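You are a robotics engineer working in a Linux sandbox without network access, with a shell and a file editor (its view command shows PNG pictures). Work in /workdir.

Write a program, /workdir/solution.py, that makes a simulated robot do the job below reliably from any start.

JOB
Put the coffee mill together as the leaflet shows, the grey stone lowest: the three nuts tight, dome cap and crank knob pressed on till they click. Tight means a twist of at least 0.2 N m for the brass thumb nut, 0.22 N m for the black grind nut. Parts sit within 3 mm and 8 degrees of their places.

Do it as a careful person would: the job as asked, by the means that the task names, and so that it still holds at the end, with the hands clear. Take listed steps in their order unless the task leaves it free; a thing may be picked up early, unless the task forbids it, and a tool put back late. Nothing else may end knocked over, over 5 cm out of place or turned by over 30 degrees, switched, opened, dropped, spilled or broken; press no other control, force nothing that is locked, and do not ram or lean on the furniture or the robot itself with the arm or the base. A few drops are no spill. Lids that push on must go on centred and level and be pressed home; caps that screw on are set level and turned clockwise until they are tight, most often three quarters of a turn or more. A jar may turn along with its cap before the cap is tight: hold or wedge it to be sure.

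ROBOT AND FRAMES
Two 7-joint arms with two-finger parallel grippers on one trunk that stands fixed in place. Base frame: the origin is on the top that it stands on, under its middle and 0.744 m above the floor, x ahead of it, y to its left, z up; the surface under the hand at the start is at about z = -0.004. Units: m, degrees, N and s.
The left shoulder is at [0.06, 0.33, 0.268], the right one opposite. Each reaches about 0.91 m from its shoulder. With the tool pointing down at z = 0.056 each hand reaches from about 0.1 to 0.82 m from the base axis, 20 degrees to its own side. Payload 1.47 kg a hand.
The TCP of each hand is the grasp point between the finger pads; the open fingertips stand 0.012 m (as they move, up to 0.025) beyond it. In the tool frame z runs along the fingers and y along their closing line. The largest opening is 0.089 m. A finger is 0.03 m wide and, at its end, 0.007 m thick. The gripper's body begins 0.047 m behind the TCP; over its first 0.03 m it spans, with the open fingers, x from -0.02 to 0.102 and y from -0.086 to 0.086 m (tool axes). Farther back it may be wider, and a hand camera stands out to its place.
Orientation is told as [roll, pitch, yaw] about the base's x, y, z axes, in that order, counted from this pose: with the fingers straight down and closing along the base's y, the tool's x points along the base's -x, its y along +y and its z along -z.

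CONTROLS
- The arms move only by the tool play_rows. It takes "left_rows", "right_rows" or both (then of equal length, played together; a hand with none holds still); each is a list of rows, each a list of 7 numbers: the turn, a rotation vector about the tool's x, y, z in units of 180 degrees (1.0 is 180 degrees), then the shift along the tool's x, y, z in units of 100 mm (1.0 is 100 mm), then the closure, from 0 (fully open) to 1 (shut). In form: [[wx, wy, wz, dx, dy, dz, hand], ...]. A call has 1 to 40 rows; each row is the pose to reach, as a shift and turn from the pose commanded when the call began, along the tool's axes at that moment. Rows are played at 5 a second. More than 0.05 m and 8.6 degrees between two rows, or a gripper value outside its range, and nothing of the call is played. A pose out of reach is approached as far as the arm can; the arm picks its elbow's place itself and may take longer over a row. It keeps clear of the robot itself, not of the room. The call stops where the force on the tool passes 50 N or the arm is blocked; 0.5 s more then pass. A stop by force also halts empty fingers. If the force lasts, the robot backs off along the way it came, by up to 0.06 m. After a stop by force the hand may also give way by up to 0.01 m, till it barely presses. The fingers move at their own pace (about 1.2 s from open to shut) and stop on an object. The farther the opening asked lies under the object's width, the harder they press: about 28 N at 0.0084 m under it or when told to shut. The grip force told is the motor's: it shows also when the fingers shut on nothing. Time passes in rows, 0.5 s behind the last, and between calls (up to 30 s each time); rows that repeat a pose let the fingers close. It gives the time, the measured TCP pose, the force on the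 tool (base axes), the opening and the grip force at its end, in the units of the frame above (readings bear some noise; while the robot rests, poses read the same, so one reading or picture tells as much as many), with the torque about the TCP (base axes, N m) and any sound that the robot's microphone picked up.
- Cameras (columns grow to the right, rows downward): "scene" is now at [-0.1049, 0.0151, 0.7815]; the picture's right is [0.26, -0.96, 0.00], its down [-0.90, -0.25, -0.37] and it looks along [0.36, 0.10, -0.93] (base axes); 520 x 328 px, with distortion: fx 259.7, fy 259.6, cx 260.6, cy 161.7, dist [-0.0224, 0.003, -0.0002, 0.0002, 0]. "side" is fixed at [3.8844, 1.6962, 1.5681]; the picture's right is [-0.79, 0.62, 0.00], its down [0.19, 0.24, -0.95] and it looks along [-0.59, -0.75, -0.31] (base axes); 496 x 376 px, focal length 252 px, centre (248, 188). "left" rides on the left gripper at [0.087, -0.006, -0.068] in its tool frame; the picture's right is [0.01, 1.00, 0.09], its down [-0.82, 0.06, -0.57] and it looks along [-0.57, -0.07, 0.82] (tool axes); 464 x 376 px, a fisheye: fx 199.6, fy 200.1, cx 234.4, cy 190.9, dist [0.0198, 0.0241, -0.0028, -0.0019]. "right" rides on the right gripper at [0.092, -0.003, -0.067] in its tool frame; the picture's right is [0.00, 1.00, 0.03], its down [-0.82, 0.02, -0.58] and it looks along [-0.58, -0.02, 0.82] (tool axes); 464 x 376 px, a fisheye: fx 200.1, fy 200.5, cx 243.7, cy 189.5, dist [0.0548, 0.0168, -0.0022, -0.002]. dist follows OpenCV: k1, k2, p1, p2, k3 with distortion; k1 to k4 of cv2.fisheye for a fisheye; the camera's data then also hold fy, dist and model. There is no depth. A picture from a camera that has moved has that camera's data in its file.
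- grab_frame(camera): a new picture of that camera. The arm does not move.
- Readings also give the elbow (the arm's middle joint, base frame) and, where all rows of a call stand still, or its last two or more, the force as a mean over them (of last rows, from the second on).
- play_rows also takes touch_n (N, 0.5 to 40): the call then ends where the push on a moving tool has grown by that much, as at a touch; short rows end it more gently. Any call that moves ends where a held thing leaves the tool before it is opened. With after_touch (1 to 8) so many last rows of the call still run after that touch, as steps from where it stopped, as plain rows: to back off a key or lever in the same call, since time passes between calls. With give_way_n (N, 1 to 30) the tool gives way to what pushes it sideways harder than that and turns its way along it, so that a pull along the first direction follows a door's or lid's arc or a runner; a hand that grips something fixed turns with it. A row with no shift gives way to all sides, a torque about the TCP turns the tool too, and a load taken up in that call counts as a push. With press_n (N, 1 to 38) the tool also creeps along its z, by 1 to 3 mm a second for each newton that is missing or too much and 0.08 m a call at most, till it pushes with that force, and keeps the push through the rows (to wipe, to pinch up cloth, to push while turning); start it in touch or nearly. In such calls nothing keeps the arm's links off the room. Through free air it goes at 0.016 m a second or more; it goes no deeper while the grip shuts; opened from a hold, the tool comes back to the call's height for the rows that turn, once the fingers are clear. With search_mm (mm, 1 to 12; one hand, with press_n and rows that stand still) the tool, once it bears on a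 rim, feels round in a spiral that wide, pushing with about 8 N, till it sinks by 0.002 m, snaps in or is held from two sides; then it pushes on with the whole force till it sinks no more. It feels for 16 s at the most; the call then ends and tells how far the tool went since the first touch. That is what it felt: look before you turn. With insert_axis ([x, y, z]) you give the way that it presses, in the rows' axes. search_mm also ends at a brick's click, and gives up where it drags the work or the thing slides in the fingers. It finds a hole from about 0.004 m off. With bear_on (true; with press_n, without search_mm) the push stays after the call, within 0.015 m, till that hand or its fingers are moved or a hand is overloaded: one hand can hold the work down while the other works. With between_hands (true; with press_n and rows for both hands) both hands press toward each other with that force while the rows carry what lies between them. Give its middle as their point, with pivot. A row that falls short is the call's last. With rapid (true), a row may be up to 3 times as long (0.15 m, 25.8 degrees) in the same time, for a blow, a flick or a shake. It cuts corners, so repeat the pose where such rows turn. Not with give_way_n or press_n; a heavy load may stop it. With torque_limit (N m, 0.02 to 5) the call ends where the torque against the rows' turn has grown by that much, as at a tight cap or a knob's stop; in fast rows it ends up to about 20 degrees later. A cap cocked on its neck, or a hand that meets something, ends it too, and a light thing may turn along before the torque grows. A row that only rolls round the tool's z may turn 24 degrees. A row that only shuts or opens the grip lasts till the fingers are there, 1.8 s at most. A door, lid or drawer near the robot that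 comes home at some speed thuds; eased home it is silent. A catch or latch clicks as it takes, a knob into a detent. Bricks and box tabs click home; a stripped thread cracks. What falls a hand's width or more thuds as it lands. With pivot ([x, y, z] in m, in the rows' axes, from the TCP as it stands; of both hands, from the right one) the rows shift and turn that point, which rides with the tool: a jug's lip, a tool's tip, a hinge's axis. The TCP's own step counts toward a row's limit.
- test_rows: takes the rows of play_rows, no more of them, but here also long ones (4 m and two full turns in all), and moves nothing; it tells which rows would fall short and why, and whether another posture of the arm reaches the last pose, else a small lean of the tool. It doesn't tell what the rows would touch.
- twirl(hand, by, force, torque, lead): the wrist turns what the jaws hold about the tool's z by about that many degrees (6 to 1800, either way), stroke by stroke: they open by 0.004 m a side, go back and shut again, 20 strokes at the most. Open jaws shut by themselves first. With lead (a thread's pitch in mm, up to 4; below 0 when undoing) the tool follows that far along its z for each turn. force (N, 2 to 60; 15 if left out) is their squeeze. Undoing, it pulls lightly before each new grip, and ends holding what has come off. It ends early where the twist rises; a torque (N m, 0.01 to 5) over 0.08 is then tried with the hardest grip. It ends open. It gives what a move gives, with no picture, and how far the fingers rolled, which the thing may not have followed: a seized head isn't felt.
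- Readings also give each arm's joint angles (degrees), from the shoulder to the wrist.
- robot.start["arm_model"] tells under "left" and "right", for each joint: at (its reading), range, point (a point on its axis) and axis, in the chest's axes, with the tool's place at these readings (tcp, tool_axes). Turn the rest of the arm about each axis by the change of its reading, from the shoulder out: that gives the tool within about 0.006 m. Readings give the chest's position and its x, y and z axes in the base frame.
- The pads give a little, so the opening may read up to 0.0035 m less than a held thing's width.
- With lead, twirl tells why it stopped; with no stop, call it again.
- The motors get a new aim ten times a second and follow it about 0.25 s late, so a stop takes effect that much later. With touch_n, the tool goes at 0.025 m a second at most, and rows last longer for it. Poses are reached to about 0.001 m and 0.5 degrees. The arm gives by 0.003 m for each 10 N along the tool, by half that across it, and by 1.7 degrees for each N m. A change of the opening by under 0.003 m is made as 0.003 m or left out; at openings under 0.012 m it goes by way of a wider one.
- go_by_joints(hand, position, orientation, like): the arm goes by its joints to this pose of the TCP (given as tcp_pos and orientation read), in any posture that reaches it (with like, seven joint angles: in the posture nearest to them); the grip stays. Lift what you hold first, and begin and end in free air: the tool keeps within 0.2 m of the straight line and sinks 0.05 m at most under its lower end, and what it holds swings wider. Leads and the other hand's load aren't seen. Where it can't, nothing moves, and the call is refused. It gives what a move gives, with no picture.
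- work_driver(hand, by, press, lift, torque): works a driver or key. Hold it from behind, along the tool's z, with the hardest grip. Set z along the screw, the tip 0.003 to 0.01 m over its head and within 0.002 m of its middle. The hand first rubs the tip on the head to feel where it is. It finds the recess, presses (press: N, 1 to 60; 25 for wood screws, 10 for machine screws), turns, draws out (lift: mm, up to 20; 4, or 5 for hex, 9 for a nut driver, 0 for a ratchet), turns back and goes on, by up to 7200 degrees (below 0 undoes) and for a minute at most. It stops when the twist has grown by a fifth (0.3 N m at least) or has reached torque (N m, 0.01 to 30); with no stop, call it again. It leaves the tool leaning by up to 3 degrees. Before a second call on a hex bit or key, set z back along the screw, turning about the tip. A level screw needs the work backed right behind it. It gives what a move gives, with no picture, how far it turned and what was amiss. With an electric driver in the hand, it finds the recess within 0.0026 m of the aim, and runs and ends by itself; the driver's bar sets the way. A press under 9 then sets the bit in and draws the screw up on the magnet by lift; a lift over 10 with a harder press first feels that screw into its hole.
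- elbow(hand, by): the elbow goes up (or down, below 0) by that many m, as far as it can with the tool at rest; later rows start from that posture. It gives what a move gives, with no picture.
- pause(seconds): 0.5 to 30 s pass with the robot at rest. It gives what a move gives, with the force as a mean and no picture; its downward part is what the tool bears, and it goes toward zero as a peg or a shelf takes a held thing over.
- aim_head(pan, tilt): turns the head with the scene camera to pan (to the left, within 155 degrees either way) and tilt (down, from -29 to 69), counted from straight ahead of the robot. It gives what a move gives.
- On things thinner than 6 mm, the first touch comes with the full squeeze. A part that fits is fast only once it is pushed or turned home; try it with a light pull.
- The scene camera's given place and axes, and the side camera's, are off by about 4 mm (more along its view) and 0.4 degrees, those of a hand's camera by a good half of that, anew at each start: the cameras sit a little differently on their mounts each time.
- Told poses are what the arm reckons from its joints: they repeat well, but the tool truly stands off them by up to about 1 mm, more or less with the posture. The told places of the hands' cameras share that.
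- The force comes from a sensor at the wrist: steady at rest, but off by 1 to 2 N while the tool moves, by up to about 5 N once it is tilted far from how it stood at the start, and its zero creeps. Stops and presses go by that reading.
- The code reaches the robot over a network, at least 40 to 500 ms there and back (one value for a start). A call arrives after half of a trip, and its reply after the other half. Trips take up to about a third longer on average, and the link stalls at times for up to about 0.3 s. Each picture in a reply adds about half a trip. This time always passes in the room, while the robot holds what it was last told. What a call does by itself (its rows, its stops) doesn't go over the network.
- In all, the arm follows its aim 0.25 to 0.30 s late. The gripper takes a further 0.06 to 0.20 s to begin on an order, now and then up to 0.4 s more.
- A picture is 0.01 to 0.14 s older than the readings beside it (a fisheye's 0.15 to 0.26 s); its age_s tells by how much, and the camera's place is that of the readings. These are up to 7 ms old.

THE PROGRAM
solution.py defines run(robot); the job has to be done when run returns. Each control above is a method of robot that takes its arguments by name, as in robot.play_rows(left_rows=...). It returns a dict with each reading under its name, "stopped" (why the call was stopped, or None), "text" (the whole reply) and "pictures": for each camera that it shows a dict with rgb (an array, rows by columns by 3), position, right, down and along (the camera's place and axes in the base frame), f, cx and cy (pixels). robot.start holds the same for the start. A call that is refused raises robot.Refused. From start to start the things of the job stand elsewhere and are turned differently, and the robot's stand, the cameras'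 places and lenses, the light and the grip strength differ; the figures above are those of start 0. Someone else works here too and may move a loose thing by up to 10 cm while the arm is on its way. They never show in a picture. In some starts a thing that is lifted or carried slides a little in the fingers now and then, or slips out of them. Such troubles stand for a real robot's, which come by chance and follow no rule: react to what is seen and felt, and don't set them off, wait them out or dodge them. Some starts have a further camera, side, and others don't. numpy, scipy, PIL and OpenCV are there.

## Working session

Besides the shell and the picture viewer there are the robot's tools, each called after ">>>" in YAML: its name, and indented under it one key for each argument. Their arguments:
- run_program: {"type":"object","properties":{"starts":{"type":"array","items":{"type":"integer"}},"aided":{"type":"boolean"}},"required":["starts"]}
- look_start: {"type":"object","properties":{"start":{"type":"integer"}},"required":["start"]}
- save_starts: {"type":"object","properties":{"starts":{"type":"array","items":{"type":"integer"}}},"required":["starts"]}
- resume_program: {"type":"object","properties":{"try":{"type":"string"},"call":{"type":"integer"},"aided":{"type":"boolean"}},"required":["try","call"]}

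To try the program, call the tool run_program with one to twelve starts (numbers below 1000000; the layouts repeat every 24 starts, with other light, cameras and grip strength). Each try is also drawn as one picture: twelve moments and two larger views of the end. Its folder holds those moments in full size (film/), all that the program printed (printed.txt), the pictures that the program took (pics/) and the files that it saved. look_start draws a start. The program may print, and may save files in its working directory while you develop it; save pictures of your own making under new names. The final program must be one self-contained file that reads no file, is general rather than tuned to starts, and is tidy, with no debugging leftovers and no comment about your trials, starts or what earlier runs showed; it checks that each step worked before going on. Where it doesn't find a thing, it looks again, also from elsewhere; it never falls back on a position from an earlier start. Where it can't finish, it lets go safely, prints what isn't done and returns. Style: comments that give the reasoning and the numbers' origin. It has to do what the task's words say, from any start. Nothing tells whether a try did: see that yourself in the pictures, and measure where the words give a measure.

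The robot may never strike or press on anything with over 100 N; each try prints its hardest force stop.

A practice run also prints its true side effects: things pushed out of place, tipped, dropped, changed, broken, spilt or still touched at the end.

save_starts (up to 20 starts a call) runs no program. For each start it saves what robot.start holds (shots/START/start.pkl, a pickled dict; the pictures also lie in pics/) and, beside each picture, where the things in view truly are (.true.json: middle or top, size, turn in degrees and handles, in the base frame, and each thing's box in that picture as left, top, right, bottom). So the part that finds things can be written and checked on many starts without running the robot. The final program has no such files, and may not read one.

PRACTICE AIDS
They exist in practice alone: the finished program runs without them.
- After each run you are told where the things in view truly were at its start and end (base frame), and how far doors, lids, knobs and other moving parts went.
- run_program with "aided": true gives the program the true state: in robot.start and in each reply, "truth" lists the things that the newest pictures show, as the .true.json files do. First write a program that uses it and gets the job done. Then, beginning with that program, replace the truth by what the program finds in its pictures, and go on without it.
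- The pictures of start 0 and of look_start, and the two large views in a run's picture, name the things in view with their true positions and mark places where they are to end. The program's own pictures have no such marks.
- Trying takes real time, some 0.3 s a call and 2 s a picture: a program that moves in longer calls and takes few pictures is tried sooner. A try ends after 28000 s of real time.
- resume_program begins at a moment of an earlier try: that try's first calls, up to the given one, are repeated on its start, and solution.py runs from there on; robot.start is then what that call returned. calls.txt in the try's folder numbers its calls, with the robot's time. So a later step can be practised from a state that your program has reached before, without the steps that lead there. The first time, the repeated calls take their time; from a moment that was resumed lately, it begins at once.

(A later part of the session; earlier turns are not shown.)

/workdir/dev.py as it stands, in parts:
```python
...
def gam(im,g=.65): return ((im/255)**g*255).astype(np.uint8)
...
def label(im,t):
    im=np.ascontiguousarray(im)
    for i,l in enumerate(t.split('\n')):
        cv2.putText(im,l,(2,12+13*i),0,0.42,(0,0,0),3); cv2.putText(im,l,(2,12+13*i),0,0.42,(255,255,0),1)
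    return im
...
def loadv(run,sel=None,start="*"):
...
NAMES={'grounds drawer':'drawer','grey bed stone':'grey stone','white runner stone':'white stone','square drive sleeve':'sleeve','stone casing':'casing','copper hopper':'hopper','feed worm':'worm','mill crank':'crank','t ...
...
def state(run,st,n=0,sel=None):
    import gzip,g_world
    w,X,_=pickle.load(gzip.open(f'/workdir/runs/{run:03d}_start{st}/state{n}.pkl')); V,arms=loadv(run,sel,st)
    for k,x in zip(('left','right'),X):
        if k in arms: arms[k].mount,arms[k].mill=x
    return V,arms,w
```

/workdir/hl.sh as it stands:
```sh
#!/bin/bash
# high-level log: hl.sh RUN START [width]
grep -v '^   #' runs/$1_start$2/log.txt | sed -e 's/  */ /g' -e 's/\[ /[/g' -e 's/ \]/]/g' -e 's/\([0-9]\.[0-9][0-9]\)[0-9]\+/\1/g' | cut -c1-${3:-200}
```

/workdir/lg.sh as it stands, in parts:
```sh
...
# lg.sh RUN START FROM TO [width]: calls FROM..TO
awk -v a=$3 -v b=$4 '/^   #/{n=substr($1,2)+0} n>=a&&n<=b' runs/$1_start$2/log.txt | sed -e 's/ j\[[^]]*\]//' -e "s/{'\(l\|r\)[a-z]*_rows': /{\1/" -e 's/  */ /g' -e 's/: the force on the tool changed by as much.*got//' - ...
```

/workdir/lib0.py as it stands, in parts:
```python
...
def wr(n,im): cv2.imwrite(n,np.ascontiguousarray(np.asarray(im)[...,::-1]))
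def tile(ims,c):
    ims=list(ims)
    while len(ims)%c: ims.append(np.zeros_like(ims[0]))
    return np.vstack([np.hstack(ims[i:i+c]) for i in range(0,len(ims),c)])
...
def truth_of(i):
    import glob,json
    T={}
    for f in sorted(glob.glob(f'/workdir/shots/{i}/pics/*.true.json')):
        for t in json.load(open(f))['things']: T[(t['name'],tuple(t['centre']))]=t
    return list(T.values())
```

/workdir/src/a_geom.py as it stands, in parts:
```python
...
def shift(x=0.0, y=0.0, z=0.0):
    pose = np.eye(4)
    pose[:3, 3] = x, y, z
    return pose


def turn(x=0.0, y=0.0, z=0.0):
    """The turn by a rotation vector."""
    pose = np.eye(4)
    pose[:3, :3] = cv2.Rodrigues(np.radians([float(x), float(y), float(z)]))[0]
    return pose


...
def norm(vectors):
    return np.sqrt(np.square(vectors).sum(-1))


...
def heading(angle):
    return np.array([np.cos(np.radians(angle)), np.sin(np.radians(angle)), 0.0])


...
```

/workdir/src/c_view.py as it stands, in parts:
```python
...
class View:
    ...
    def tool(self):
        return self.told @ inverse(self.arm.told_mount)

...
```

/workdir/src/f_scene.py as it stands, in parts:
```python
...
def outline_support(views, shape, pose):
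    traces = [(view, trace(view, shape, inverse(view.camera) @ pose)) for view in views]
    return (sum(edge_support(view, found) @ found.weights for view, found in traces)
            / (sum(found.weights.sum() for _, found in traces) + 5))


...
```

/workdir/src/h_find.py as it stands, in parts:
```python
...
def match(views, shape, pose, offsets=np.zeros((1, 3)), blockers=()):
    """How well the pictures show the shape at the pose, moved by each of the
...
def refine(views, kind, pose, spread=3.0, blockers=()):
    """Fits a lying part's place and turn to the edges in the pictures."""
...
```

```bash
cd /workdir && for s in 100 104 113; do grep -E '^   #([0-9]|1[0-4]) ' runs/028_start$s/log.txt | sed -e 's/ w[0-9.]* g.*T\[[^]]*\]//' -e "s/{'position.*}//" -e 's/  */ /g' | cut -c1-170; done; python - <<'E'
from lib0 import truth_of
import numpy as np
for i in range(24):
    T=truth_of(i)
    T=T.values() if isinstance(T,dict) else T
    for t in T:
        if isinstance(t,list): t=t[0]
        if 'leaflet' in t['name']: 
            c=np.array(t['centre'])*1000
            print(i,c.round(),t['yaw'],t.get('size'),t.get('foot_top_z'),[round(np.hypot(c[0]-60,c[1]-y)) for y in (330,-330)])
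E
```

```text
 #5 t3.5 r3 play_rows {'left_rows': 2} p[431.4 461.2 399.3] o[0.1 0.1 0.1] j[-52, -17, 27, 104, 7, 91, 154] 
 #6 t4.8 r4 play_rows {'right_rows': 3} p[461.6 19.2 399.5] o[0. 0. 0.1] j[33, 14, 10, 71, -2, 95, -138] 
 #7 t8.6 r6 go_by_joints p[437.3 462.9 419.7] o[ -0.1 -0.1 -160.8] j[-22, -12, 2, 98, 0, 94, -1] 
 #8 t12.0 r8 play_rows {'left_rows': 10} p[203.8 724.3 419.6] o[ -0.2 0.1 -110. ] j[-43, -10, -23, 95, -4, 94, 4] 
 #9 t15.5 r10 go_by_joints p[ 454. -260.6 419.8] o[ 0.1 0.1 -170. ] j[10, -13, 0, 99, 0, 94, 0] 
 #10 t19.9 r13 play_rows {'right_rows': 15} p[ 205.1 -724.3 419.4] o[ -0.1 -0.2 110.1] j[-26, -11, -38, 94, -7, 95, 6] 
 #11 t22.7 r15 play_rows {'left_rows': 7} p[431. 665.3 339.8] o[ 0.3 25.1 -137.8] j[-30, -15, -11, 123, -4, 47, 3] 
 #13 view 0 left survey
 #14 t25.8 r17 play_rows {'left_rows': 2} p[460.7 691.2 340.2] o[ 0.3 25.1 -137.9] j[-30, -7, -12, 115, -2, 47, 1] 
 #5 t3.7 r3 play_rows {'left_rows': 3} p[369.7 128.7 400.3] o[0. 0. 0.] j[82, -26, -36, 108, -15, 94, -132] 
 #6 t4.9 r4 play_rows {'right_rows': 3} p[ 433.9 -330. 400.4] o[ 0.1 -0.1 0. ] j[90, -49, -51, 104, -38, 107, -142] 
 #7 t8.5 r6 go_by_joints p[ 460.1 -329.7 419.7] o[ 0. 0.2 -179.9] j[0, -13, 0, 99, 0, 94, 0] 
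 #8 t11.8 r8 play_rows {'right_rows': 13} p[ 203.6 -725.3 419.3] o[ -0.1 -0.1 110.2] j[-31, -11, -34, 95, -6, 94, 5] 
 #9 t15.2 r10 go_by_joints p[453.9 261. 419.9] o[ 0.1 -0.1 170.1] j[10, -12, 0, 98, 0, 94, 0] 
 #10 t19.6 r13 play_rows {'left_rows': 15} p[204.6 724.6 419.6] o[ 0.1 0. -109.9] j[-25, -12, -38, 95, -7, 94, 7] 
 #11 t22.6 r15 play_rows {'left_rows': 7} p[431.2 665.3 339.7] o[ 0.2 25.1 -138. ] j[-14, -16, -25, 123, -10, 47, 7] 
 #13 view 0 left survey
 #14 t25.0 r17 play_rows {'left_rows': 2} p[460.4 692.1 339.7] o[ 0.2 25.1 -138. ] j[-13, -8, -27, 115, -5, 47, 3] 
 #5 t4.2 r3 play_rows {'left_rows': 1} p[417.1 450.6 400. ] o[ 0. -0.1 0.1] j[-59, -22, 31, 107, 11, 92, 151] 
 #6 t5.4 r4 play_rows {'right_rows': 2} p[461.3 -25.2 399.7] o[ 0. -0.1 0. ] j[26, 8, 12, 80, -2, 93, -142] 
 #7 t9.3 r7 go_by_joints p[439.1 457.9 420. ] o[ 0.1 0. -161.3] j[-20, -12, 1, 98, 0, 94, 0] 
 #8 t12.9 r9 play_rows {'left_rows': 10} p[204.9 724.2 420.1] o[ -0.1 -0.2 -110. ] j[-41, -10, -25, 94, -4, 94, 4] 
 #9 t16.7 r11 go_by_joints p[ 453.9 -260.6 419.6] o[ -0.2 0. -169.8] j[9, -13, 1, 99, 0, 94, 0] 
 #10 t21.3 r14 play_rows {'right_rows': 15} p[ 204.7 -724.5 419.9] o[ 0.1 -0.3 110. ] j[-26, -11, -37, 94, -7, 95, 6] 
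 #11 t24.3 r16 play_rows {'left_rows': 7} p[430.9 665.1 339.7] o[ 0. 24.7 -137.8] j[-29, -15, -12, 122, -5, 47, 4] 
 #13 view 0 left survey
 #14 t27.3 r18 play_rows {'left_rows': 2} p[461.4 692.1 339.9] o[ 0. 24.6 -137.8] j[-28, -7, -13, 114, -2, 47, 2] 
4 [626.  82. 121.] -106.0 [0.408, 0.187, 0.258] [-0.008, 0.25] [618, 700]
5 [535. 158. 121.] -50.0 [0.39, 0.179, 0.246] [-0.002, 0.244] [505, 681]
6 [681. 276. 119.] -89.0 [0.404, 0.185, 0.255] [-0.009, 0.246] [623, 868]
7 [592.  87. 124.] -90.0 [0.42, 0.193, 0.265] [-0.009, 0.256] [585, 676]
8 [466. 322. 127.] 3.0 [0.422, 0.193, 0.267] [-0.006, 0.261] [406, 768]
9 [ 502. -189.  129.] -120.0 [0.416, 0.191, 0.263] [-0.003, 0.26] [682, 464]
12 [595. -97. 124.] -146.0 [0.395, 0.181, 0.25] [-0.001, 0.249] [685, 584]
13 [685.  98. 123.] -81.0 [0.403, 0.185, 0.254] [-0.004, 0.25] [667, 758]
17 [ 589. -111.  131.] -130.0 [0.44, 0.202, 0.278] [-0.008, 0.27] [689, 573]
19 [687.  41. 131.] -82.0 [0.43, 0.197, 0.272] [-0.004, 0.267] [690, 729]
```

```bash
cd /workdir
./hl.sh 028 104 150 | grep -A7 'PLAN white' | head -16; ./hl.sh 028 118 150 | grep -A4 'PLAN worm' | head -14; grep -h '^final' runs/02[78]_start*/log.txt | sed 's/ \[.*//' | awk '{s=$NF; $NF=""; a[$0]=a[$0]" "s} END{for(k in a) print k,a[k]}'; grep 'view.*pick white' runs/028_start104/log.txt | head -3;  grep 'view.*pick worm' runs/028_start118/log.txt | head -4; grep 'view.*pick grey' runs/028_start100/log.txt | head -3; cat sh.py
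```

```text
PLAN white stone right mount 2.9 [78.23 107.98 22.71 -3.82 33.] [45.07 477.05 101.56 4.01 33.]
close white stone 0.54 [79. -236. 2.] err[-0.03 0.37 0.28] yaw -0 lean 0/0
final white stone 0.05 [79. -236. 2.] err[-0.08 0.39 0.28] yaw -0 lean 0/0
TROUBLE pick white stone Moved('it is not between the fingers')
PLAN white stone right mount 2.4 [78.22 107.78 22.71 -3.7 33.] [45.07 477.05 101.56 4.01 33.]
close white stone 0.53 [79. -235. 2.] err[0.04 0.78 0.28] yaw -0 lean 0/0
final white stone 0.05 [79. -235. 2.] err[0.03 0.92 0.28] yaw -1 lean 0/0
TROUBLE pick white stone Moved('it is not between the fingers')
PLAN white stone right mount 2.3 [78.16 108.32 22.71 -4.2 33.] [45.07 477.05 101.56 4.01 33.]
close white stone 0.54 [79. -235. 2.] err[-0.1 0.91 0.28] yaw -0 lean 0/0
final white stone 0.05 [79. -235. 2.] err[-0.12 0.74 0.28] yaw -1 lean 0/0
TROUBLE pick white stone Moved('it is not between the fingers')
PLAN white stone right mount 2.3 [78.25 108.12 22.71 -4.03 33.] [45.07 477.05 101.56 4.01 33.]
close white stone 0.54 [79. -235. 2.] err[-0.03 0.81 0.28] yaw 3 lean 0/0
final white stone 0.05 [79. -235. 2.] err[0.05 0.72 0.28] yaw 1 lean 0/0
TROUBLE pick white stone Moved('it is not between the fingers')
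PLAN worm right [-7. 133.13] 3.3 [80.42 748.93 55.48 -129.66 25.] [49.75 605.6 55.48 55.25 25.]
TROUBLE pick worm Trouble('the arm fell short')
PLAN worm left [-7. 133.13] 3.3 [36.61 156.68 55.48 4.15 25.] [-29.02 450.58 55.48 -60.98 25.]
close worm 0.48 [178. 417. 17.] err[-0.28 0.55 -0.11] yaw -2 lean 0/0
final worm 0.00 [178. 417. 17.] err[-0.4 0.51 -0.11] yaw -1 lean 0/0
TROUBLE pick worm Moved('it is not between the fingers')
PLAN worm left [-7. 133.13] 3.1 [36.88 156.5 55.48 7.48 25.] [-29.02 450.58 55.48 -60.98 25.]
close worm 0.51 [177. 416. 17.] err[-0.6 0.4 -0.11] yaw -2 lean 0/0
final worm 0.00 [177. 416. 17.] err[-0.63 0.31 -0.11] yaw 0 lean 0/0
TROUBLE pick worm Moved('it is not between the fingers')
PLAN worm left [-7. 133.13] 3.1 [36.95 156.16 55.48 8.5 25.] [-29.02 450.58 55.48 -60.98 25.]
close worm 0.47 [178. 416. 17.] err[-0.41 0.36 -0.11] yaw -2 lean 0/0
final worm 0.00 [178. 416. 17.] err[-0.48 0.23 -0.11] yaw -1 lean 0/0
TROUBLE pick worm Moved('it is not between the fingers')
final white stone   0.39 0.32 0.05 0.05 0.05 0.05 0.05 0.05 0.05 0.05 0.06 0.05 0.06 0.05 0.02 0.13 0.28 0.20
final hopper   0.45 0.32 0.48 0.32 0.25 0.38
final casing   0.42 0.48 0.26 0.37 0.27
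final grey stone   0.36 0.10 0.09 0.10 0.10 0.10 0.11 0.15 0.24 0.31 0.29 0.16 0.33
final cap   0.36 0.34 0.20 0.27 0.24
final spacer   0.31 0.21 0.17 0.31 0.33 0.41
final washer   0.60 0.74 0.87 0.87 0.75
final crank   0.72 0.54 0.00 0.44 0.39 0.60 0.55 0.57
final worm   0.45 0.19 0.51 0.39 0.61 0.57 0.69 0.00 0.00 0.00 0.00 0.00 0.00 0.00 0.00 0.00 0.00
final drawer   0.59 0.48 0.54 0.53 0.27 0.32 0.57 0.57 0.56 0.56 0.57 0.56 0.57 0.69 0.68 0.68 0.46 0.49 0.48 0.48 0.50 0.53 0.43 0.43 0.45 0.43 0.55 0.47 0.56
final thumb nut   0.50 0.74 0.67 0.68 0.25 0.41 0.14 0.23 0.49 0.52 0.42 0.14 0.30 0.51 0.67 0.68
final knob   0.43 0.33 0.40 0.20 0.27 0.21 0.40
final grind nut   0.44 0.32 0.44 0.49 0.48
final sleeve   0.34 0.30 0.14 0.41 0.11 0.08 0.39
   #343 view 65 right pick white stone
   #347 view 66 right pick white stone
   #356 view 67 right pick white stone
   #766 view 88 left pick worm
   #770 view 89 left pick worm
   #779 view 90 left pick worm
   #783 view 91 left pick worm
   #383 view 69 left pick grey stone
   #387 view 70 left pick grey stone
   #396 view 71 left pick grey stone
from dev import *
import sys
run=int(sys.argv[1]); sel=eval(sys.argv[2]); sel=list(sel); crop=len(sys.argv)>3 and sys.argv[3]=='c'
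V,_=loadv(run,sel,sys.argv[4] if len(sys.argv)>4 else '*')
f=lambda im: cv2.resize(im[110:330,100:372],None,fx=1.4,fy=1.4,interpolation=cv2.INTER_CUBIC) if crop else cv2.resize(im,None,fx=.82,fy=.82,interpolation=cv2.INTER_AREA)
wr('v/a.png',tile([label(f(gam(V[i].rgb)),f"{i} {V[i].d['tag']}") for i in sel if i<len(V)],min(4,len(sel))))
```

```bash
cd /workdir && cat > sv.py <<'E'
# sv.py RUN:START:i,j,k ...  -> v/a.png
from dev import *
import sys
ims=[]; crop='c' in sys.argv
for a in sys.argv[1:]:
    if a=='c': continue
    run,st,sel=a.split(':'); sel=list(eval('['+sel+']')); V,_=loadv(int(run),sel,st)
    f=lambda im: cv2.resize(im[110:330,100:372],None,fx=1.2,fy=1.2,interpolation=cv2.INTER_CUBIC) if crop else cv2.resize(im,None,fx=.7,fy=.7,interpolation=cv2.INTER_AREA)
    ims+=[label(f(gam(V[i].rgb)),f"{st}:{i} {V[i].d['tag']}") for i in sel]
wr('v/a.png',tile(ims,min(4,len(ims))))
E
python sv.py 28:104:65,66 28:118:88,89 28:100:69,70 28:108:$(grep 'view.*pick white' runs/028_start108/log.txt | head -2 | awk '{printf $3","}'); sed -n 1,125p src/c_view.py
```

```text
from b_shape import *  # DEV

# ----------------------------------------------------------------------------
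# Pictures, and fitting shapes to their edges
# ----------------------------------------------------------------------------

FULL_OPENING = 88.8

# View.colour of the table, and its mean and spread on each material, measured against the white gripper.
TABLE_TINT = np.array([-0.28, 0.0])
TINTS = {
    'black': ((-0.02, -0.02, -1.0), (0.12, 0.09, 0.4)),
    'brass': ((0.03, -0.55, 0.0), (0.11, 0.2, 0.7)),
    'lit brass': ((0.05, -0.48, 0.6), (0.11, 0.2, 0.22)),
    'copper': ((0.4, -0.48, 0.1), (0.17, 0.2, 0.45)),
    'dark': ((0.35, -0.2, -0.95), (0.2, 0.17, 0.4)),
    'grey': ((-0.02, 0.03, -0.4), (0.09, 0.07, 0.3)),
    'red': ((0.75, -0.08, -0.35), (0.28, 0.12, 0.35)),
    'steel': ((0.0, -0.01, 0.5), (0.1, 0.1, 0.3)),
    'white': ((0.0, -0.01, 0.5), (0.08, 0.08, 0.4)),
    'wood': ((0.37, -0.42, -0.5), (0.18, 0.22, 0.6)),
}


def fingertip(opening):
    """How far the fingertips stand beyond the TCP. The fingers swing on 55 mm
    links, which gives the stated 12 mm when open and 25 mm at the most."""
    return np.sqrt(55 ** 2 - (opening / 2 - 9) ** 2) - 29.9


def gripper_solids(opening):
    """The palm and the fingers in the tool frame, measured with the other hand's camera."""
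    finger = (np.r_[rectangle(-15, 15, 0, 7, 0), rectangle(-15, 15, 0, 13, -12),
                    rectangle(-15, 15, 0, 15, -42)],
              np.r_[rectangle(-15, 15, 4, 15, -35), box(-15, 15, 4, 42, -75, -58)])
    palm = np.r_[rectangle(-20, 20, -48, 48, -46), rectangle(-27, 27, -55, 55, -52),
                 rectangle(-35, 35, -55, 55, -110)]
    return [palm] + [(solid + [0, opening / 2, fingertip(opening)]) * [1, sign, 1]
                     for solid in finger for sign in (1, -1)]


def sample(image, pixels, how=cv2.INTER_LINEAR):
    """The image's values at pixel places of any array shape."""
    flat = np.clip(pixels.reshape(-1, 2), -9, 9999).astype(np.float32)
    padded = np.zeros((len(flat) // 256 + 1, 256, 2), np.float32)
    padded.reshape(-1, 2)[:len(flat)] = flat
    values = cv2.remap(image, padded, None, how).reshape((-1,) + image.shape[2:])
    return values[:len(flat)].reshape(pixels.shape[:-1] + image.shape[2:])


class View:
    """One picture. That of a hand's camera follows the arm's `mount`, so a later
    calibration of the mount corrects earlier pictures too."""

    def __init__(self, picture, arm=None):
        self.arm = arm
        self.told = np.eye(4)
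        axes = np.array([picture['right'], picture['down'], picture['along']], float).T
        self.told[:3, :3] = Rotation.from_matrix(axes).as_matrix()
        self.told[:3, 3] = np.array(picture['position']) * 1000
        self.focal = np.array([picture['f'], picture.get('fy', picture['f'])])
        self.centre = np.array([picture['cx'], picture['cy']])
        self.distortion = np.r_[picture.get('dist', []), np.zeros(5)]
        self.fisheye = picture.get('model') == 'fisheye'
        self.rgb = np.asarray(picture['rgb'], np.uint8)
        self.opening = arm.opening if arm else None

    @property
    def tool(self):
        return self.told @ inverse(self.arm.told_mount)

    @property
    def camera(self):
        return self.tool @ self.arm.mount if self.arm else self.told

    def project(self, points):
        """Pixels of points that are given in the camera's frame."""
        across = np.hypot(points[..., 0], points[..., 1]) + 1e-9
        angle = np.arctan2(across, points[..., 2])
        k = self.distortion
        if self.fisheye:
            radius = angle * np.polyval([k[3], k[2], k[1], k[0], 1], angle ** 2)
        else:
            slope = np.tan(np.minimum(angle, 1.1))
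            radius = slope * np.polyval([k[4], k[1], k[0], 1], slope ** 2)
        radius = np.where(angle < 1.4, radius, 9.0)
        return points[..., :2] * (radius / across)[..., None] * self.focal + self.centre

    def pixels(self, points):
        """Pixels of points that are given in the base frame."""
        return self.project(apply(inverse(self.camera), points))

    def outline(self, points):
        """The outline in the picture of a convex solid (camera frame)."""
        share = np.linspace(0, 1, 5)[:, None, None, None]
        dense = (points[:, None] * share + points[None] * (1 - share)).reshape(-1, 3)
        dense = dense[dense[:, 2] > 0.18 * norm(dense)]
        return cv2.convexHull(self.project(dense).round().astype(np.int32)) if len(dense) else None

    def blank(self, mask, points):
        outline = self.outline(points)
        if outline is not None:
            cv2.fillConvexPoly(mask, outline, 0)

    @cached_property
    def valid(self):
        """1 where the picture shows neither the lens's black rim nor the own gripper."""
        valid = np.ones(self.rgb.shape[:2], np.uint8)
        if self.arm:
            rows, columns = np.indices(valid.shape)
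            radius = np.hypot(columns - self.centre[0], rows - self.centre[1]).astype(int)
            lit = ndimage.mean(self.rgb.max(2) > 30, radius, np.arange(radius.max()))
            valid[radius > np.flatnonzero(lit > 0.2).max(initial=0) - 3] = 0
            for solid in gripper_solids(self.opening):
                self.blank(valid, apply(inverse(self.arm.mount), solid))
        return cv2.erode(valid, np.ones((5, 5), np.uint8), borderValue=0)

    @cached_property
    def _colours(self):
        """Per pixel (ln red/green, ln blue/green, ln brightness), and how much it looks like
        the table top. Each picture has its own cast and exposure; the table gives both."""
        logs = np.log(cv2.GaussianBlur(self.rgb.astype(np.float32), (0, 0), 0.7) + 10)
        colour = logs @ np.array([[1, -1, 0], [0, -1, 1], [0.4, 0.5, 0.1]], np.float32).T
        # Of all that lies between the arms' far reaches, the table is the bluest green.
        line = np.tan(np.linspace(-1, 1, 60))
```

View /workdir/v/a.png

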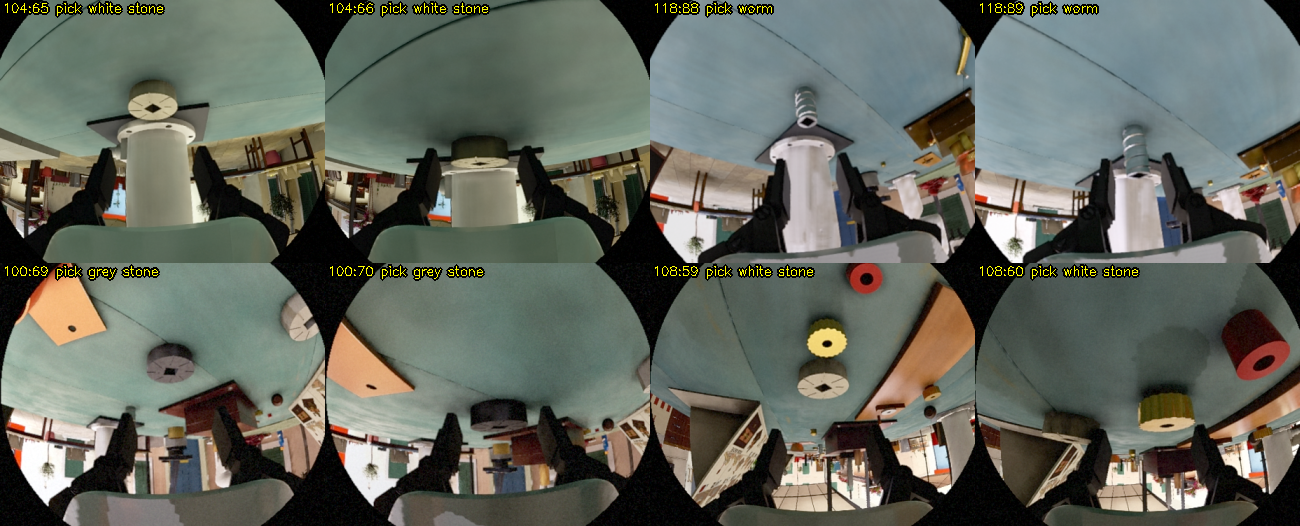

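```bash
cd /workdir && sed -n 125,260p src/c_view.py; grep -n "def outline_support" -A8 src/f_scene.py; grep -n "def state" -A22 dev.py
```

```text
        line = np.tan(np.linspace(-1, 1, 60))
        rays = np.stack(np.meshgrid(line, line, 1.0), axis=-1).reshape(-1, 3) @ self.told[:3, :3].T
        ground = self.told[:3, 3] + rays * self.told[2, 3] / np.maximum(-rays[:, 2:], 0.01)
        pixels = self.pixels(ground[(np.abs(ground[:, :2] - [300, 0]) < [400, 800]).all(1)])
        seen = np.r_[sample(colour, pixels[self.free(pixels)]), [[*TABLE_TINT, 4.6]]]
        seen = seen[seen[:, 2] > np.percentile(seen[:, 2], 70) - 0.8]
        blueness = 0.4 * seen[:, 1] - seen[:, 0]
        table = np.median(seen[blueness >= np.percentile(blueness, 90) - 0.12], axis=0)
        colour += np.float32([*TABLE_TINT, 0] - table)
        # 1 at the table's own tint and beyond, 0 at grey; other hues and deep shade count less.
        tint = TABLE_TINT / (TABLE_TINT @ TABLE_TINT)
        along, aside = colour[..., :2] @ tint, np.abs(colour[..., :2] @ [tint[1], -tint[0]])
        likeness = np.clip((along - 0.3) / 0.35, 0, 1) * np.clip((0.75 - aside) / 0.3, 0, 1)
        return colour, (likeness * np.clip((colour[..., 2] + 1.5) / 0.4, 0, 1)).astype(np.float32)

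    @property
    def colour(self):
        return self._colours[0]

    @property
    def table(self):
        return self._colours[1]

    def likeness(self, pixels, material):
        """How much the pixels look like the material, from 0 to 1."""
        table = sample(self.table, pixels)
        if material == 'table':
            return table
        mean, spread = TINTS[material]
        distance = (((sample(self.colour, pixels) - mean) / spread) ** 2).sum(-1)
        return (1 - table) / (1 + (distance / 8) ** 2)  # 19 in 20 pixels lie under 8

    def free(self, pixels):
        return sample(self.valid, pixels, cv2.INTER_NEAREST) > 0

    @cached_property
    def slopes(self):
        """Gradients of brightness and two colour differences, relative to the local
        brightness, so that edges count alike in light and shade."""
        mix = np.array([[0.3, 0.55, 0.15], [0.7, -0.7, 0], [0.25, 0.25, -0.5]], np.float32)
        image = cv2.GaussianBlur(self.rgb.astype(np.float32) @ mix.T, (0, 0), 0.6)
        level = (cv2.GaussianBlur(image[..., 0], (0, 0), 6) + 40)[..., None]
        return [cv2.Scharr(image, -1, *d) / 32 / level for d in ((1, 0), (0, 1))]

    def slope_along(self, pixels, directions, how=cv2.INTER_LINEAR):
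        across, down = (sample(slope, pixels, how) for slope in self.slopes)
        return norm(across * directions[..., :1] + down * directions[..., 1:])


@dataclass
class Trace:
    """The edges of a shape that show in one picture."""
    index: np.ndarray
    pixels: np.ndarray
    normals: np.ndarray
    weights: np.ndarray


def trace(view, shape, to_camera, blockers=()):
    """blockers: (shape, its pose in the camera's frame) of what may stand in front."""
    index = shape.edges_seen(inverse(to_camera)[:3, 3])
    points = apply(to_camera, shape.edge[index])
    pixels = view.project(points)
    keep = view.free(pixels)
    for other, pose in blockers:
        back = inverse(pose)
        keep &= ~other.hides(apply(back, points), back[:3, 3])
    index, points, pixels = index[keep], points[keep], pixels[keep]
    along = view.project(points + shape.tangent[index] @ to_camera[:3, :3].T) - pixels
    # A sample speaks for the pixels along its piece of edge, three at the most.
    weights = np.minimum(norm(along) * shape.length[index], 3) / 3
    return Trace(index, pixels, unit(along)[:, ::-1] * [1, -1], weights)


EDGE_SLOPE = 0.035  # relative slope of an edge that counts half; grain gives about a third of it


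def nearest_edges(view, found, reach):
    """For each traced point the offset (pixels) to the best edge within reach, and its strength."""
    steps = np.arange(-reach - 0.5, reach + 0.51, 0.5)
    normals = found.normals[:, None]
    slope = view.slope_along(found.pixels[:, None] + steps[:, None] * normals, normals, cv2.INTER_CUBIC)
    inner = slope[:, 1:-1]
    peaks = (inner >= slope[:, :-2]) & (inner > slope[:, 2:])
    best = (inner * peaks * np.exp(-(steps[1:-1] / reach) ** 2)).argmax(1)
    rows = np.arange(len(best))
    before, peak, after = (slope[rows, best + k] for k in range(3))
    offset = steps[best + 1] + 0.25 * np.clip((after - before) / (2 * peak - before - after + 1e-9), -1, 1)
    return offset, peaks[rows, best] * peak ** 2 / (peak ** 2 + EDGE_SLOPE ** 2)


def fit(sights, spread, reaches=(4, 3, 2, 1.5, 1.5), start=0.0):
    """Robust Gauss-Newton fit of parameters that are expected about 0 with the given spread.

    sights(parameters) lists (view, shape, pose in the camera's frame, blockers)."""
    spread = np.asarray(spread, float)
    values = np.zeros(len(spread)) + start
    for reach in reaches:
        normal, gradient = np.diag(spread ** -2), -values / spread ** 2
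        nudged = [sights(values + step) for step in np.diag(spread * 0.01)]
        for k, (view, shape, to_camera, blockers) in enumerate(sights(values)):
            found = trace(view, shape, to_camera, blockers)
            if len(found.index) < 4:
                continue
            offset, strength = nearest_edges(view, found, reach)
            moved = np.array([apply(other[k][2], shape.edge[found.index]) for other in nudged])
            rates = ((view.project(moved) - found.pixels) * found.normals).sum(2).T / (spread * 0.01)
            # Cauchy weights; one edge point is good to about 0.4 pixels.
            weights = found.weights * strength / (1 + (offset / (0.35 * reach)) ** 2) / 0.4 ** 2
            normal = normal + rates.T @ (rates * weights[:, None])
            gradient = gradient + rates.T @ (weights * offset)
        values = values + np.linalg.solve(normal, gradient)
    return values


def edge_support(view, found):
    """How well the picture's edges run along the traced ones (-1 to 1), for each of them."""
    across = view.slope_along(found.pixels, found.normals) ** 2
    along = view.slope_along(found.pixels, found.normals[:, ::-1] * [1, -1]) ** 2
    return (across - along) / (across + along + EDGE_SLOPE ** 2)
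89:def outline_support(views, shape, pose):
90-    traces = [(view, trace(view, shape, inverse(view.camera) @ pose)) for view in views]
91-    return (sum(edge_support(view, found) @ found.weights for view, found in traces)
92-            / (sum(found.weights.sum() for _, found in traces) + 5))
93-
94-
95-def find_slab(views, shape, material, table_z, spread):
96-    """Finds a shape whose first solid is a big flat slab: first as a rectangle of the right
97-    colour in a rim of table, then by its edges. Returns (support, pose, scale)."""
81:def state(run,st,n=0,sel=None):
82-    import gzip,g_world
83-    w,X,_=pickle.load(gzip.open(f'/workdir/runs/{run:03d}_start{st}/state{n}.pkl')); V,arms=loadv(run,sel,st)
84-    for k,x in zip(('left','right'),X):
85-        if k in arms: arms[k].mount,arms[k].mill=x
86-    return V,arms,w
```

```bash
cd /workdir && cat > t5.py <<'E'
from dev import *
from j_job import *
import re
res={}
for st in (100,103,104,108,113,115,118):
    lines=open(f'runs/028_start{st}/log.txt').read().split('\n')
    sel=[(int(lines[i-1].split()[2]),re.match(r'final (.*?) \d',l)[1]) for i,l in enumerate(lines) if l.startswith('final')]
    V,arms,w=state(28,st,0,[s for s,_ in sel])
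    for i,name in sel:
        v=V[i]; kind=next(p.kind for p in w.loose if p.kind.name==name)
        T=[t for t in v.d['truth'] if NAMES.get(t['name'])==name]
        if not T: res.setdefault(name,[]).append('gone'); continue
        t=min(T,key=lambda t:norm(np.array(t['centre'])*1000-v.tool[:3,3]))
        if t['tilt']>5: continue
        p=kind.shape.points; pose=shift(*np.array(t['centre'])*1000)@turn(z=t['yaw'])@shift(*-(p.min(0)+p.max(0))/2)
        pos=outline_support([v],kind.shape,refine([v],kind,pose,1.0))
        neg=max(outline_support([v],kind.shape,refine([v],kind,shift(*heading(a)*kind.width*1.2)@pose,1.0)) for a in (0,90,180,270))
        res.setdefault(name,[]).append(f'{pos*100:.0f}/{neg*100:.0f}'); V[i]=None
for k,v in res.items(): print(k,*v[::max(1,len(v)//12)])
E
python t5.py; ./hl.sh 028 103 170 | sed -n '/PLAN drawer/,$p' | head -44
```

```text
crank 48/15 78/12 67/1 71/1 65/-2 82/7
drawer 78/33 78/11 72/5 74/1 81/9 69/6 77/16 76/10 81/2 76/31 72/10 70/9 77/10
grey stone 78/14 79/23 78/18 80/19 78/15 78/19 83/20 84/25 80/10 85/21 73/21 74/10
sleeve 61/48 65/37 73/59 64/29 65/41 72/44
white stone 59/18 75/28 74/26 75/33 77/34 75/31 73/30 77/33 74/31 75/31 77/33 75/29 74/34 58/30 50/15 69/20 79/24
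casing 63/15 76/31 70/26 69/34
hopper 74/9 76/8 59/23 75/5 72/15
thumb nut 79/9 59/2 73/6 78/4 37/12 64/-1 65/-1 80/8 84/8
worm 57/9 64/11 55/12 66/13 66/14 76/17 41/16 46/9 44/10 42/8 39/15 37/7 38/8 36/12 41/8 45/8
washer 89/11 88/11 86/6 81/8
spacer 72/4 82/4 61/24 74/0
grind nut 70/19 55/7 60/6 54/-1
cap 62/17 44/9 53/7 55/17
knob 62/11 58/3
PLAN drawer right mount 1.5 [55.66 613.66 24.71 114.51 -0.] [79.62 494.73 33.12 96.46 -0.]
close drawer 0.54 [431. 172. 7.] err[-0.11 0.35 0.51] yaw 0 lean 0/0
final drawer 0.48 [431. 172. 7.] err[-0.28 0.46 0.51] yaw -0 lean 0/0
gripped drawer w-0.2
inhand drawer 0.42 [-0.67 0.7 -0.07 -0.1] 0.44 [-1.22 1.2 -0.35 -0.11] 0.44
arrived drawer w-0.2 err[-0.61 -0.79 0.67] yaw -0 lean 0/0 | was err[0.06 -0.8 -0.01] yaw -0 lean 0/0
TROUBLE put drawer Trouble('it does not go into its slot')
inhand drawer 0.4 [-0.49 0.53 -0.1 -0.09] 0.41 [-0.77 0.85 -0.27 -0.1] 0.42
arrived drawer w-0.2 err[-0.53 -0.15 1.1] yaw 0 lean 0/0 | was err[-0.04 -0.17 0.6] yaw 0 lean 0/0
PLAN drawer right mount 0.5 [58.11 620.04 24.71 76.89 0.] [79.62 494.73 33.12 96.46 0.]
close drawer 0.55 [406. 180. 7.] err[0.08 0.52 0.51] yaw 0 lean 0/0
final drawer 0.48 [405. 180. 7.] err[-0.1 0.5 0.51] yaw 0 lean 0/0
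gripped drawer w-0.2
inhand drawer 0.42 [-0.86 0.87 -0.08 -0.08] 0.44 [-1.77 1.66 -0.55 -0.07] 0.44
arrived drawer w-0.2 err[-0.57 -0.48 -0.01] yaw 0 lean 0/0 | was err[0.29 -0.5 -0.86] yaw 0 lean 0/0
drawer short 0.45 -90
STATE call 344 mounted 1 t537.9 r509 cpu54
PLAN grey stone left mount 0.6 [13.34 327.9 20.57 13.67 33.] [-43.17 280.24 76.17 -50.75 33.]
close grey stone 0.57 [370. 401. -1.] err[1.33 0.72 0.64] yaw -1 lean 0/0
final grey stone 0.15 [370. 401. -1.] err[1.37 0.69 0.64] yaw 0 lean 0/0
gripped grey stone w-0.2
inhand grey stone 0.13 [-0.58 0.67 0.34 0.14] 0.14 [-8.33 -6.06 14.7 -0.03] 0.32
arrived grey stone w-0.2 err[-6.39 -0.06 -8.16] yaw 0 lean 15/0 | was err[0.44 -0.06 -1.07] yaw 0 lean 0/0
gap grey stone 3 [-0.37 -1.82 14.89]
gap grey stone 3 [-0.17 -2.02 14.79]
gap grey stone 5 [0.53 -1.32 13.69]
gap grey stone 7 [-0.07 -1.52 12.59]
gap grey stone None [-0.17 -1.62 12.69]
TROUBLE put grey stone Trouble('it does not go down to its seat')
guess grey stone 0.43 [267. 148. 54.] err[1.92 -0.83 0.24] yaw -7 lean 0/0
close grey stone 0.15 [276. 142. 54.] err[11.14 -7.13 0.24] yaw -9 lean 0/0
guess grey stone 0.15 [240. 226. 6.] err[-25. 76.62 -47.95] yaw 34 lean 0/0
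guess grey stone 0.32 [264. 143. 69.] err[-1.32 -6.14 15.06] yaw -11 lean 0/0
close grey stone 0.29 [270. 145. 69.] err[4.69 -3.56 15.06] yaw 4 lean 0/0
PLAN grey stone right mount 3.0 [65.16 523.98 90.99 -64.85 33.] [67.18 530.65 76.17 18.9 33.]
close grey stone 0.14 [272. 148. 54.] err[7.31 -1.12 0.24] yaw -16 lean 0/0
TROUBLE pick grey stone Moved('it is no longer there')
guess grey stone 0.47 [267. 148. 54.] err[1.9 -0.83 0.24] yaw -13 lean 0/0
close grey stone 0.19 [270. 147. 54.] err[5.34 -1.79 0.24] yaw -14 lean 0/0
guess grey stone 0.19 [128. 284. -1.] err[-137.09 134.62 -55.36] yaw -10 lean 0/0
 test right [77.31 592.18 152.71 72.69 -25.] 11 right hand would fall short: row 8, 9, 10, 11 (row 8: the arm would meet the other arm; short by 0.01 m and 3.0 degrees; n
 test right [79.34 561.1 152.71 40.66 -25.] 10 right hand would fall short: row 8, 9, 10 (row 8: the arm would meet the other arm; short by 0.04 m and 4.0 degrees; no cle
 test right [80.71 604.44 92.61 -110.71 20.] 19 right hand would fall short: row 14, 15, 16, 17, 18, 19 (row 14: the arm would meet the other arm; short by 0.02 m and 6.0
 test right [80.55 622.06 92.61 -80.55 20.] 15 right hand would fall short: row 8, 9, 10, 11, 12, 13, 14, 15 (row 8: the arm would meet the other arm; short by 0.01 m and
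```

```bash
cd /workdir && cat > t6.py <<'E'
import re,glob,sys,numpy as np
from collections import defaultdict
D=defaultdict(list)
for f in sorted(glob.glob(f'runs/{sys.argv[1]}_start*/log.txt')):
    L=open(f).read().split('\n')
    for i,l in enumerate(L):
        m=re.match(r'arrived (.*?) w\S+ err\[(.*?)\] yaw (\S+) lean (\S+) \| was err\[(.*?)\] yaw (\S+) lean (\S+)',l)
        if m:
            a,b=np.array(m[2].split(),float),np.array(m[5].split(),float)
            if max(np.abs(a).max(),np.abs(b).max())>2.2 or abs(float(m[3]))>3.5 and m[1] in('grey stone','white stone','worm','sleeve','crank','hopper','drawer'): print(f.split('/')[1],L[i-2].split()[2],re.sub(r'\s+',' ',L[i-1][7:]),'->',a.round(1),m[3],m[4],'was',b.round(1),m[6],m[7])
            else: D[m[1]].append(np.r_[a,b])
np.set_printoptions(precision=1,suppress=True)
for k,v in D.items(): v=np.array(v); print(k,len(v),'mean',v.mean(0),'rms',np.sqrt((v**2).mean(0)))
E
python t6.py '02[78]'
```

```text
027_start103 59 drawer 0.09 [-0.5 1.41 0.12 -0.05] 0.12 [-0.33 1.48 9.25 -0.16] 0.47 -> [-19.4   0.4   3.8] -180 10/10 was [-19.1   0.5   5. ] -180 0/10
027_start103 83 drawer 0.08 [-0.85 -0.04 -0.22 0.31] 0.09 [-0.45 0.24 24.22 0.2 ] 0.27 -> [-0.8  0.2 -9.4] -179 24/176 was [ 0.7  0.1 -2.6] -180 0/176
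028_start100 138 thumb nut 0.07 [0. 0. 0. 0.] 0.07 [-1. 4. 13.5 -0. ] 0.13 -> [ 2.4 -0.8  2.8] -37 13/179 was [ 2.8 -0.8 -1.1] -38 0/179
028_start100 170 grind nut 0.1 [0. 0. 0. 0.] 0.1 [-5.75 -6.57 21.73 0. ] 0.39 -> [-3.8 -0.5 -7.1] 40 22/1 was [-0.  -0.5  0.6] 38 0/1
028_start100 184 knob 0.51 [0. 0. 0. 0.] 0.51 [ 0.32 -0.38 3. 0. ] 0.51 -> [-2.5  0.2  1.6] 159 0/2 was [-2.5  0.2  1.6] 159 0/2
028_start103 65 grey stone 0.13 [-0.58 0.67 0.34 0.14] 0.14 [-8.33 -6.06 14.7 -0.03] 0.32 -> [-6.4 -0.1 -8.2] 0 15/0 was [ 0.4 -0.1 -1.1] 0 0/0
028_start108 69 white stone 0.39 [ 0.49 0.2 -0.49 -0.1 ] 0.45 [ 0.31 0.41 -0.59 -0.26] 0.45 -> [ 0.2 -0.8  0.2] 5 1/0 was [-0.2 -0.8 -0. ] 5 0/0
028_start108 75 hopper 0.2 [-0.04 -0.12 0.52 0.2 ] 0.19 [ 1.27 1.6 -3.51 1.41] 0.25 -> [-3.8 -0.2 -1.7] -7 1/1 was [-3.8 -0.2 -1.5] -7 0/1
028_start108 76 hopper 0.03 [ 0.06 0.04 -0.43 0.47] 0.03 [ -1.08 -0.08 -11.09 0.3 ] 0.17 -> [-2.9 -0.1  2.8] -17 11/10 was [ 1.  -0.1  1.8] -17 0/10
thumb nut 13 mean [-0.2 -0.1 -0.  -0.2 -0.1 -0. ] rms [0.8 0.6 0.7 0.8 0.6 0.7]
spacer 6 mean [ 0.2  0.1 -0.3  0.2  0.1  0.2] rms [0.5 0.4 0.8 0.5 0.4 1. ]
drawer 35 mean [-0.5 -0.   0.6 -0.3 -0.   0.1] rms [0.7 0.5 0.7 0.7 0.5 0.7]
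grey stone 7 mean [-0.7  0.   0.5 -0.4  0.   0.2] rms [0.9 0.6 0.8 0.7 0.6 1. ]
sleeve 6 mean [-0.3 -0.   0.1 -0.7 -0.   0.3] rms [0.7 0.5 0.6 0.9 0.5 0.8]
white stone 4 mean [-0.8  0.   0.4 -0.5  0.   0.4] rms [1.1 0.3 0.8 0.9 0.3 1.2]
casing 5 mean [-0.3 -0.1 -0.1 -0.6 -0.1  0.1] rms [0.9 0.4 0.5 1.1 0.4 1. ]
hopper 5 mean [-0.4  0.   0.4 -0.3  0.   0.5] rms [0.7 0.2 0.6 0.7 0.2 1.1]
worm 5 mean [-0.4 -0.2  0.1 -0.3 -0.2  0.2] rms [0.9 0.4 0.6 0.8 0.4 0.8]
crank 7 mean [-0.5  0.   0.4 -0.2  0.  -0. ] rms [0.9 0.4 0.9 0.7 0.4 0.8]
washer 4 mean [-0.3 -0.5  0.1 -0.3 -0.5  0.1] rms [0.8 0.6 0.7 0.8 0.6 0.7]
grind nut 4 mean [-0.1 -0.1  0.2 -0.1 -0.1  0.2] rms [0.5 0.5 0.7 0.5 0.5 0.7]
cap 5 mean [ 0.4 -0.  -0.4  0.3 -0.  -0.1] rms [0.9 0.3 0.9 0.9 0.3 0.7]
knob 6 mean [-0.4 -0.1  0.7 -0.4 -0.1  0.7] rms [0.6 0.6 1.  0.6 0.6 1. ]
```

```bash
cd /workdir && ./hl.sh 028 100 140 | sed -n '/PLAN thumb/,/PLAN crank/p' | grep -v '^ test\|^final\|^inhand\|^gripped' | head -64
```

```text
PLAN thumb nut left mount 0.2 [-41.07 439.68 21.33 -48.93 0.] [-34.79 348.31 118.94 -55.21 0.]
close thumb nut 0.69 [391. 41. -1.] err[0.18 0.09 -0.2] yaw 97 lean 0/0
arrived thumb nut w-0.2 err[-0.82 0.25 0.5] yaw 97 lean 0/0 | was err[-0.82 0.25 0.5] yaw 97 lean 0/0
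gap thumb nut 3 [-0.35 0.69 -0.41]
seated thumb nut w-0.2
twists [0.29 0.25 0.41]
STATE call 658 mounted 7 t977.5 r939 cpu82
PLAN thumb nut right [180.3 70.84] 2.3 [70.62 483.1 28.71 102.83 0.] [44.31 484.43 28.71 30.69 0.]
close thumb nut 0.29 [225. 124. 4.] err[-0.53 0.12 0.71] yaw 90 lean 90/90
TROUBLE pick thumb nut Moved('it lies otherwise')
PLAN crank left [344.57 -195.16] 0.6 [-81.35 465.3 18.13 126.35 0.] [-81.35 465.3 18.13 6.35 -0.]
PLAN thumb nut right [516.43 16.35] 2.3 [69.7 483.97 28.71 105.29 0.] [3.11 272.25 28.71 26.89 0.]
close thumb nut 0.28 [225. 124. 4.] err[-0.59 0.28 0.71] yaw 91 lean 90/90
arrived thumb nut w-1.8 err[-0.1 -0.09 -0.8] yaw 90 lean 90/90 | was err[-0.1 -0.09 -0.8] yaw 90 lean 90/90
PLAN thumb nut left [500.22 73.71] 6.0 [-65.3 697.71 19.5 -84.7 -55.] [-61.65 710. 19.01 106.65 35.]
close thumb nut 0.45 [335. -315. 4.] err[0.63 0.23 0.71] yaw 90 lean 90/90
TROUBLE set thumb nut Trouble('stopped in row 40 (left hand): the held thing left the tool; the commanded pose is now the measured one')
guess thumb nut 0.34 [286. -42. 7.] err[-0.1 -0.17 -0.26] yaw 175 lean 0/180
close thumb nut 0.16 [286. -41. 7.] err[-0.09 0.53 -0.26] yaw 175 lean 180/180
guess thumb nut 0.03 [268. 106. 7.] err[-78.02 -25.4 -90.27] yaw -168 lean 0/0
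guess thumb nut 0.61 [286. -42. 7.] err[-0.05 0.5 -0.26] yaw 175 lean 0/180
close thumb nut 0.30 [286. -42. 7.] err[-0.12 -0.45 -0.26] yaw 175 lean 0/180
PLAN thumb nut right [187.61 69.48] 2.7 [51.21 360.59 31.63 38.79 -15.] [44.15 475.83 23.7 0.85 -15.]
close thumb nut 0.35 [286. -41. 7.] err[-0.43 1.04 -0.26] yaw 175 lean 0/180
TROUBLE set thumb nut Trouble('stopped in row 6 (right hand): the held thing left the tool; the commanded pose is now the measured one')
guess thumb nut 0.68 [398. -17. -1.] err[0.46 0.57 -0.2] yaw -32 lean 0/180
close thumb nut 0.37 [399. -17. -1.] err[0.59 1.12 -0.2] yaw -32 lean 0/180
PLAN thumb nut right mount 0.0 [42.76 461.18 21.33 17.24 0.] [63.54 665.32 118.94 26.46 0.]
close thumb nut 0.48 [399. -16. -1.] err[1.06 2.12 -0.2] yaw -32 lean 0/180
arrived thumb nut w-1.8 err[2.35 -0.84 2.77] yaw -37 lean 13/179 | was err[2.8 -0.84 -1.09] yaw -38 lean 0/179
gap thumb nut 3 [-0.5 0.69 -2.84]
seated thumb nut w-1.8
twists [0.2 0.22 0.28 0.26]
twists [0.31 0.23 0.22 0.16 0.15 0.13 0.07 0.04 -0.02 -0.04 -0.04 0.2 0.23 0.3 0.36]
STATE call 1330 mounted 8 t1605.1 r1527 cpu136
PLAN worm right [61.74 -221.14] 1.9 [75.46 704.63 56.23 31.81 -15.] [82.33 482.04 56.23 -7.33 -15.]
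close worm 0.39 [235. 358. 15.] err[-0.3 0.16 -0.85] yaw -3 lean 0/0
TROUBLE set worm Trouble('the arm fell short')
guess worm 0.42 [235. 358. 15.] err[-0.03 0.5 -0.85] yaw 0 lean 0/0
close worm 0.55 [234. 358. 15.] err[-0.72 0.3 -0.85] yaw -4 lean 0/0
PLAN worm right [61.74 -221.14] 2.7 [75.55 704.27 56.23 -152.31 15.] [81.95 494.49 56.23 -21.95 15.]
close worm 0.34 [234. 358. 15.] err[-1.02 0.41 -0.85] yaw -14 lean 0/0
TROUBLE set worm Trouble('the arm fell short')
guess worm 0.49 [235. 358. 15.] err[-0.45 0.42 -0.85] yaw -2 lean 0/0
close worm 0.55 [234. 359. 15.] err[-1.19 0.54 -0.85] yaw -3 lean 0/0
PLAN worm right [61.74 -221.14] 2.7 [75.59 704.41 56.23 -151.85 15.] [81.95 494.49 56.23 -21.95 15.]
close worm 0.33 [234. 359. 15.] err[-0.97 0.69 -0.85] yaw 1 lean 0/0
arrived worm w-0.6 err[-0.15 -0.35 0.32] yaw -0 lean 0/0 | was err[0.18 -0.35 0.83] yaw 0 lean 0/0
PLAN worm right mount 0.3 [82.23 488.48 57.08 -52.23 -0.] [61.14 603.38 148.25 -20.58 -0.]
close worm 0.57 [127. 154. 15.] err[-0.48 -0.71 -0.85] yaw 1 lean 0/0
arrived worm w-0.2 err[-1.26 -0.24 0.16] yaw -1 lean 0/0 | was err[-0.95 -0.24 0.44] yaw -0 lean 0/0
gap worm 3 [-0.28 0.35 0.11]
seated worm w-0.2
STATE call 1624 mounted 9 t1871.2 r1751 cpu149
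PLAN crank left mount 1.0 [-81.35 465.3 18.13 6.35 -0.] [-24.31 319.6 156.87 109.87 0.]
```

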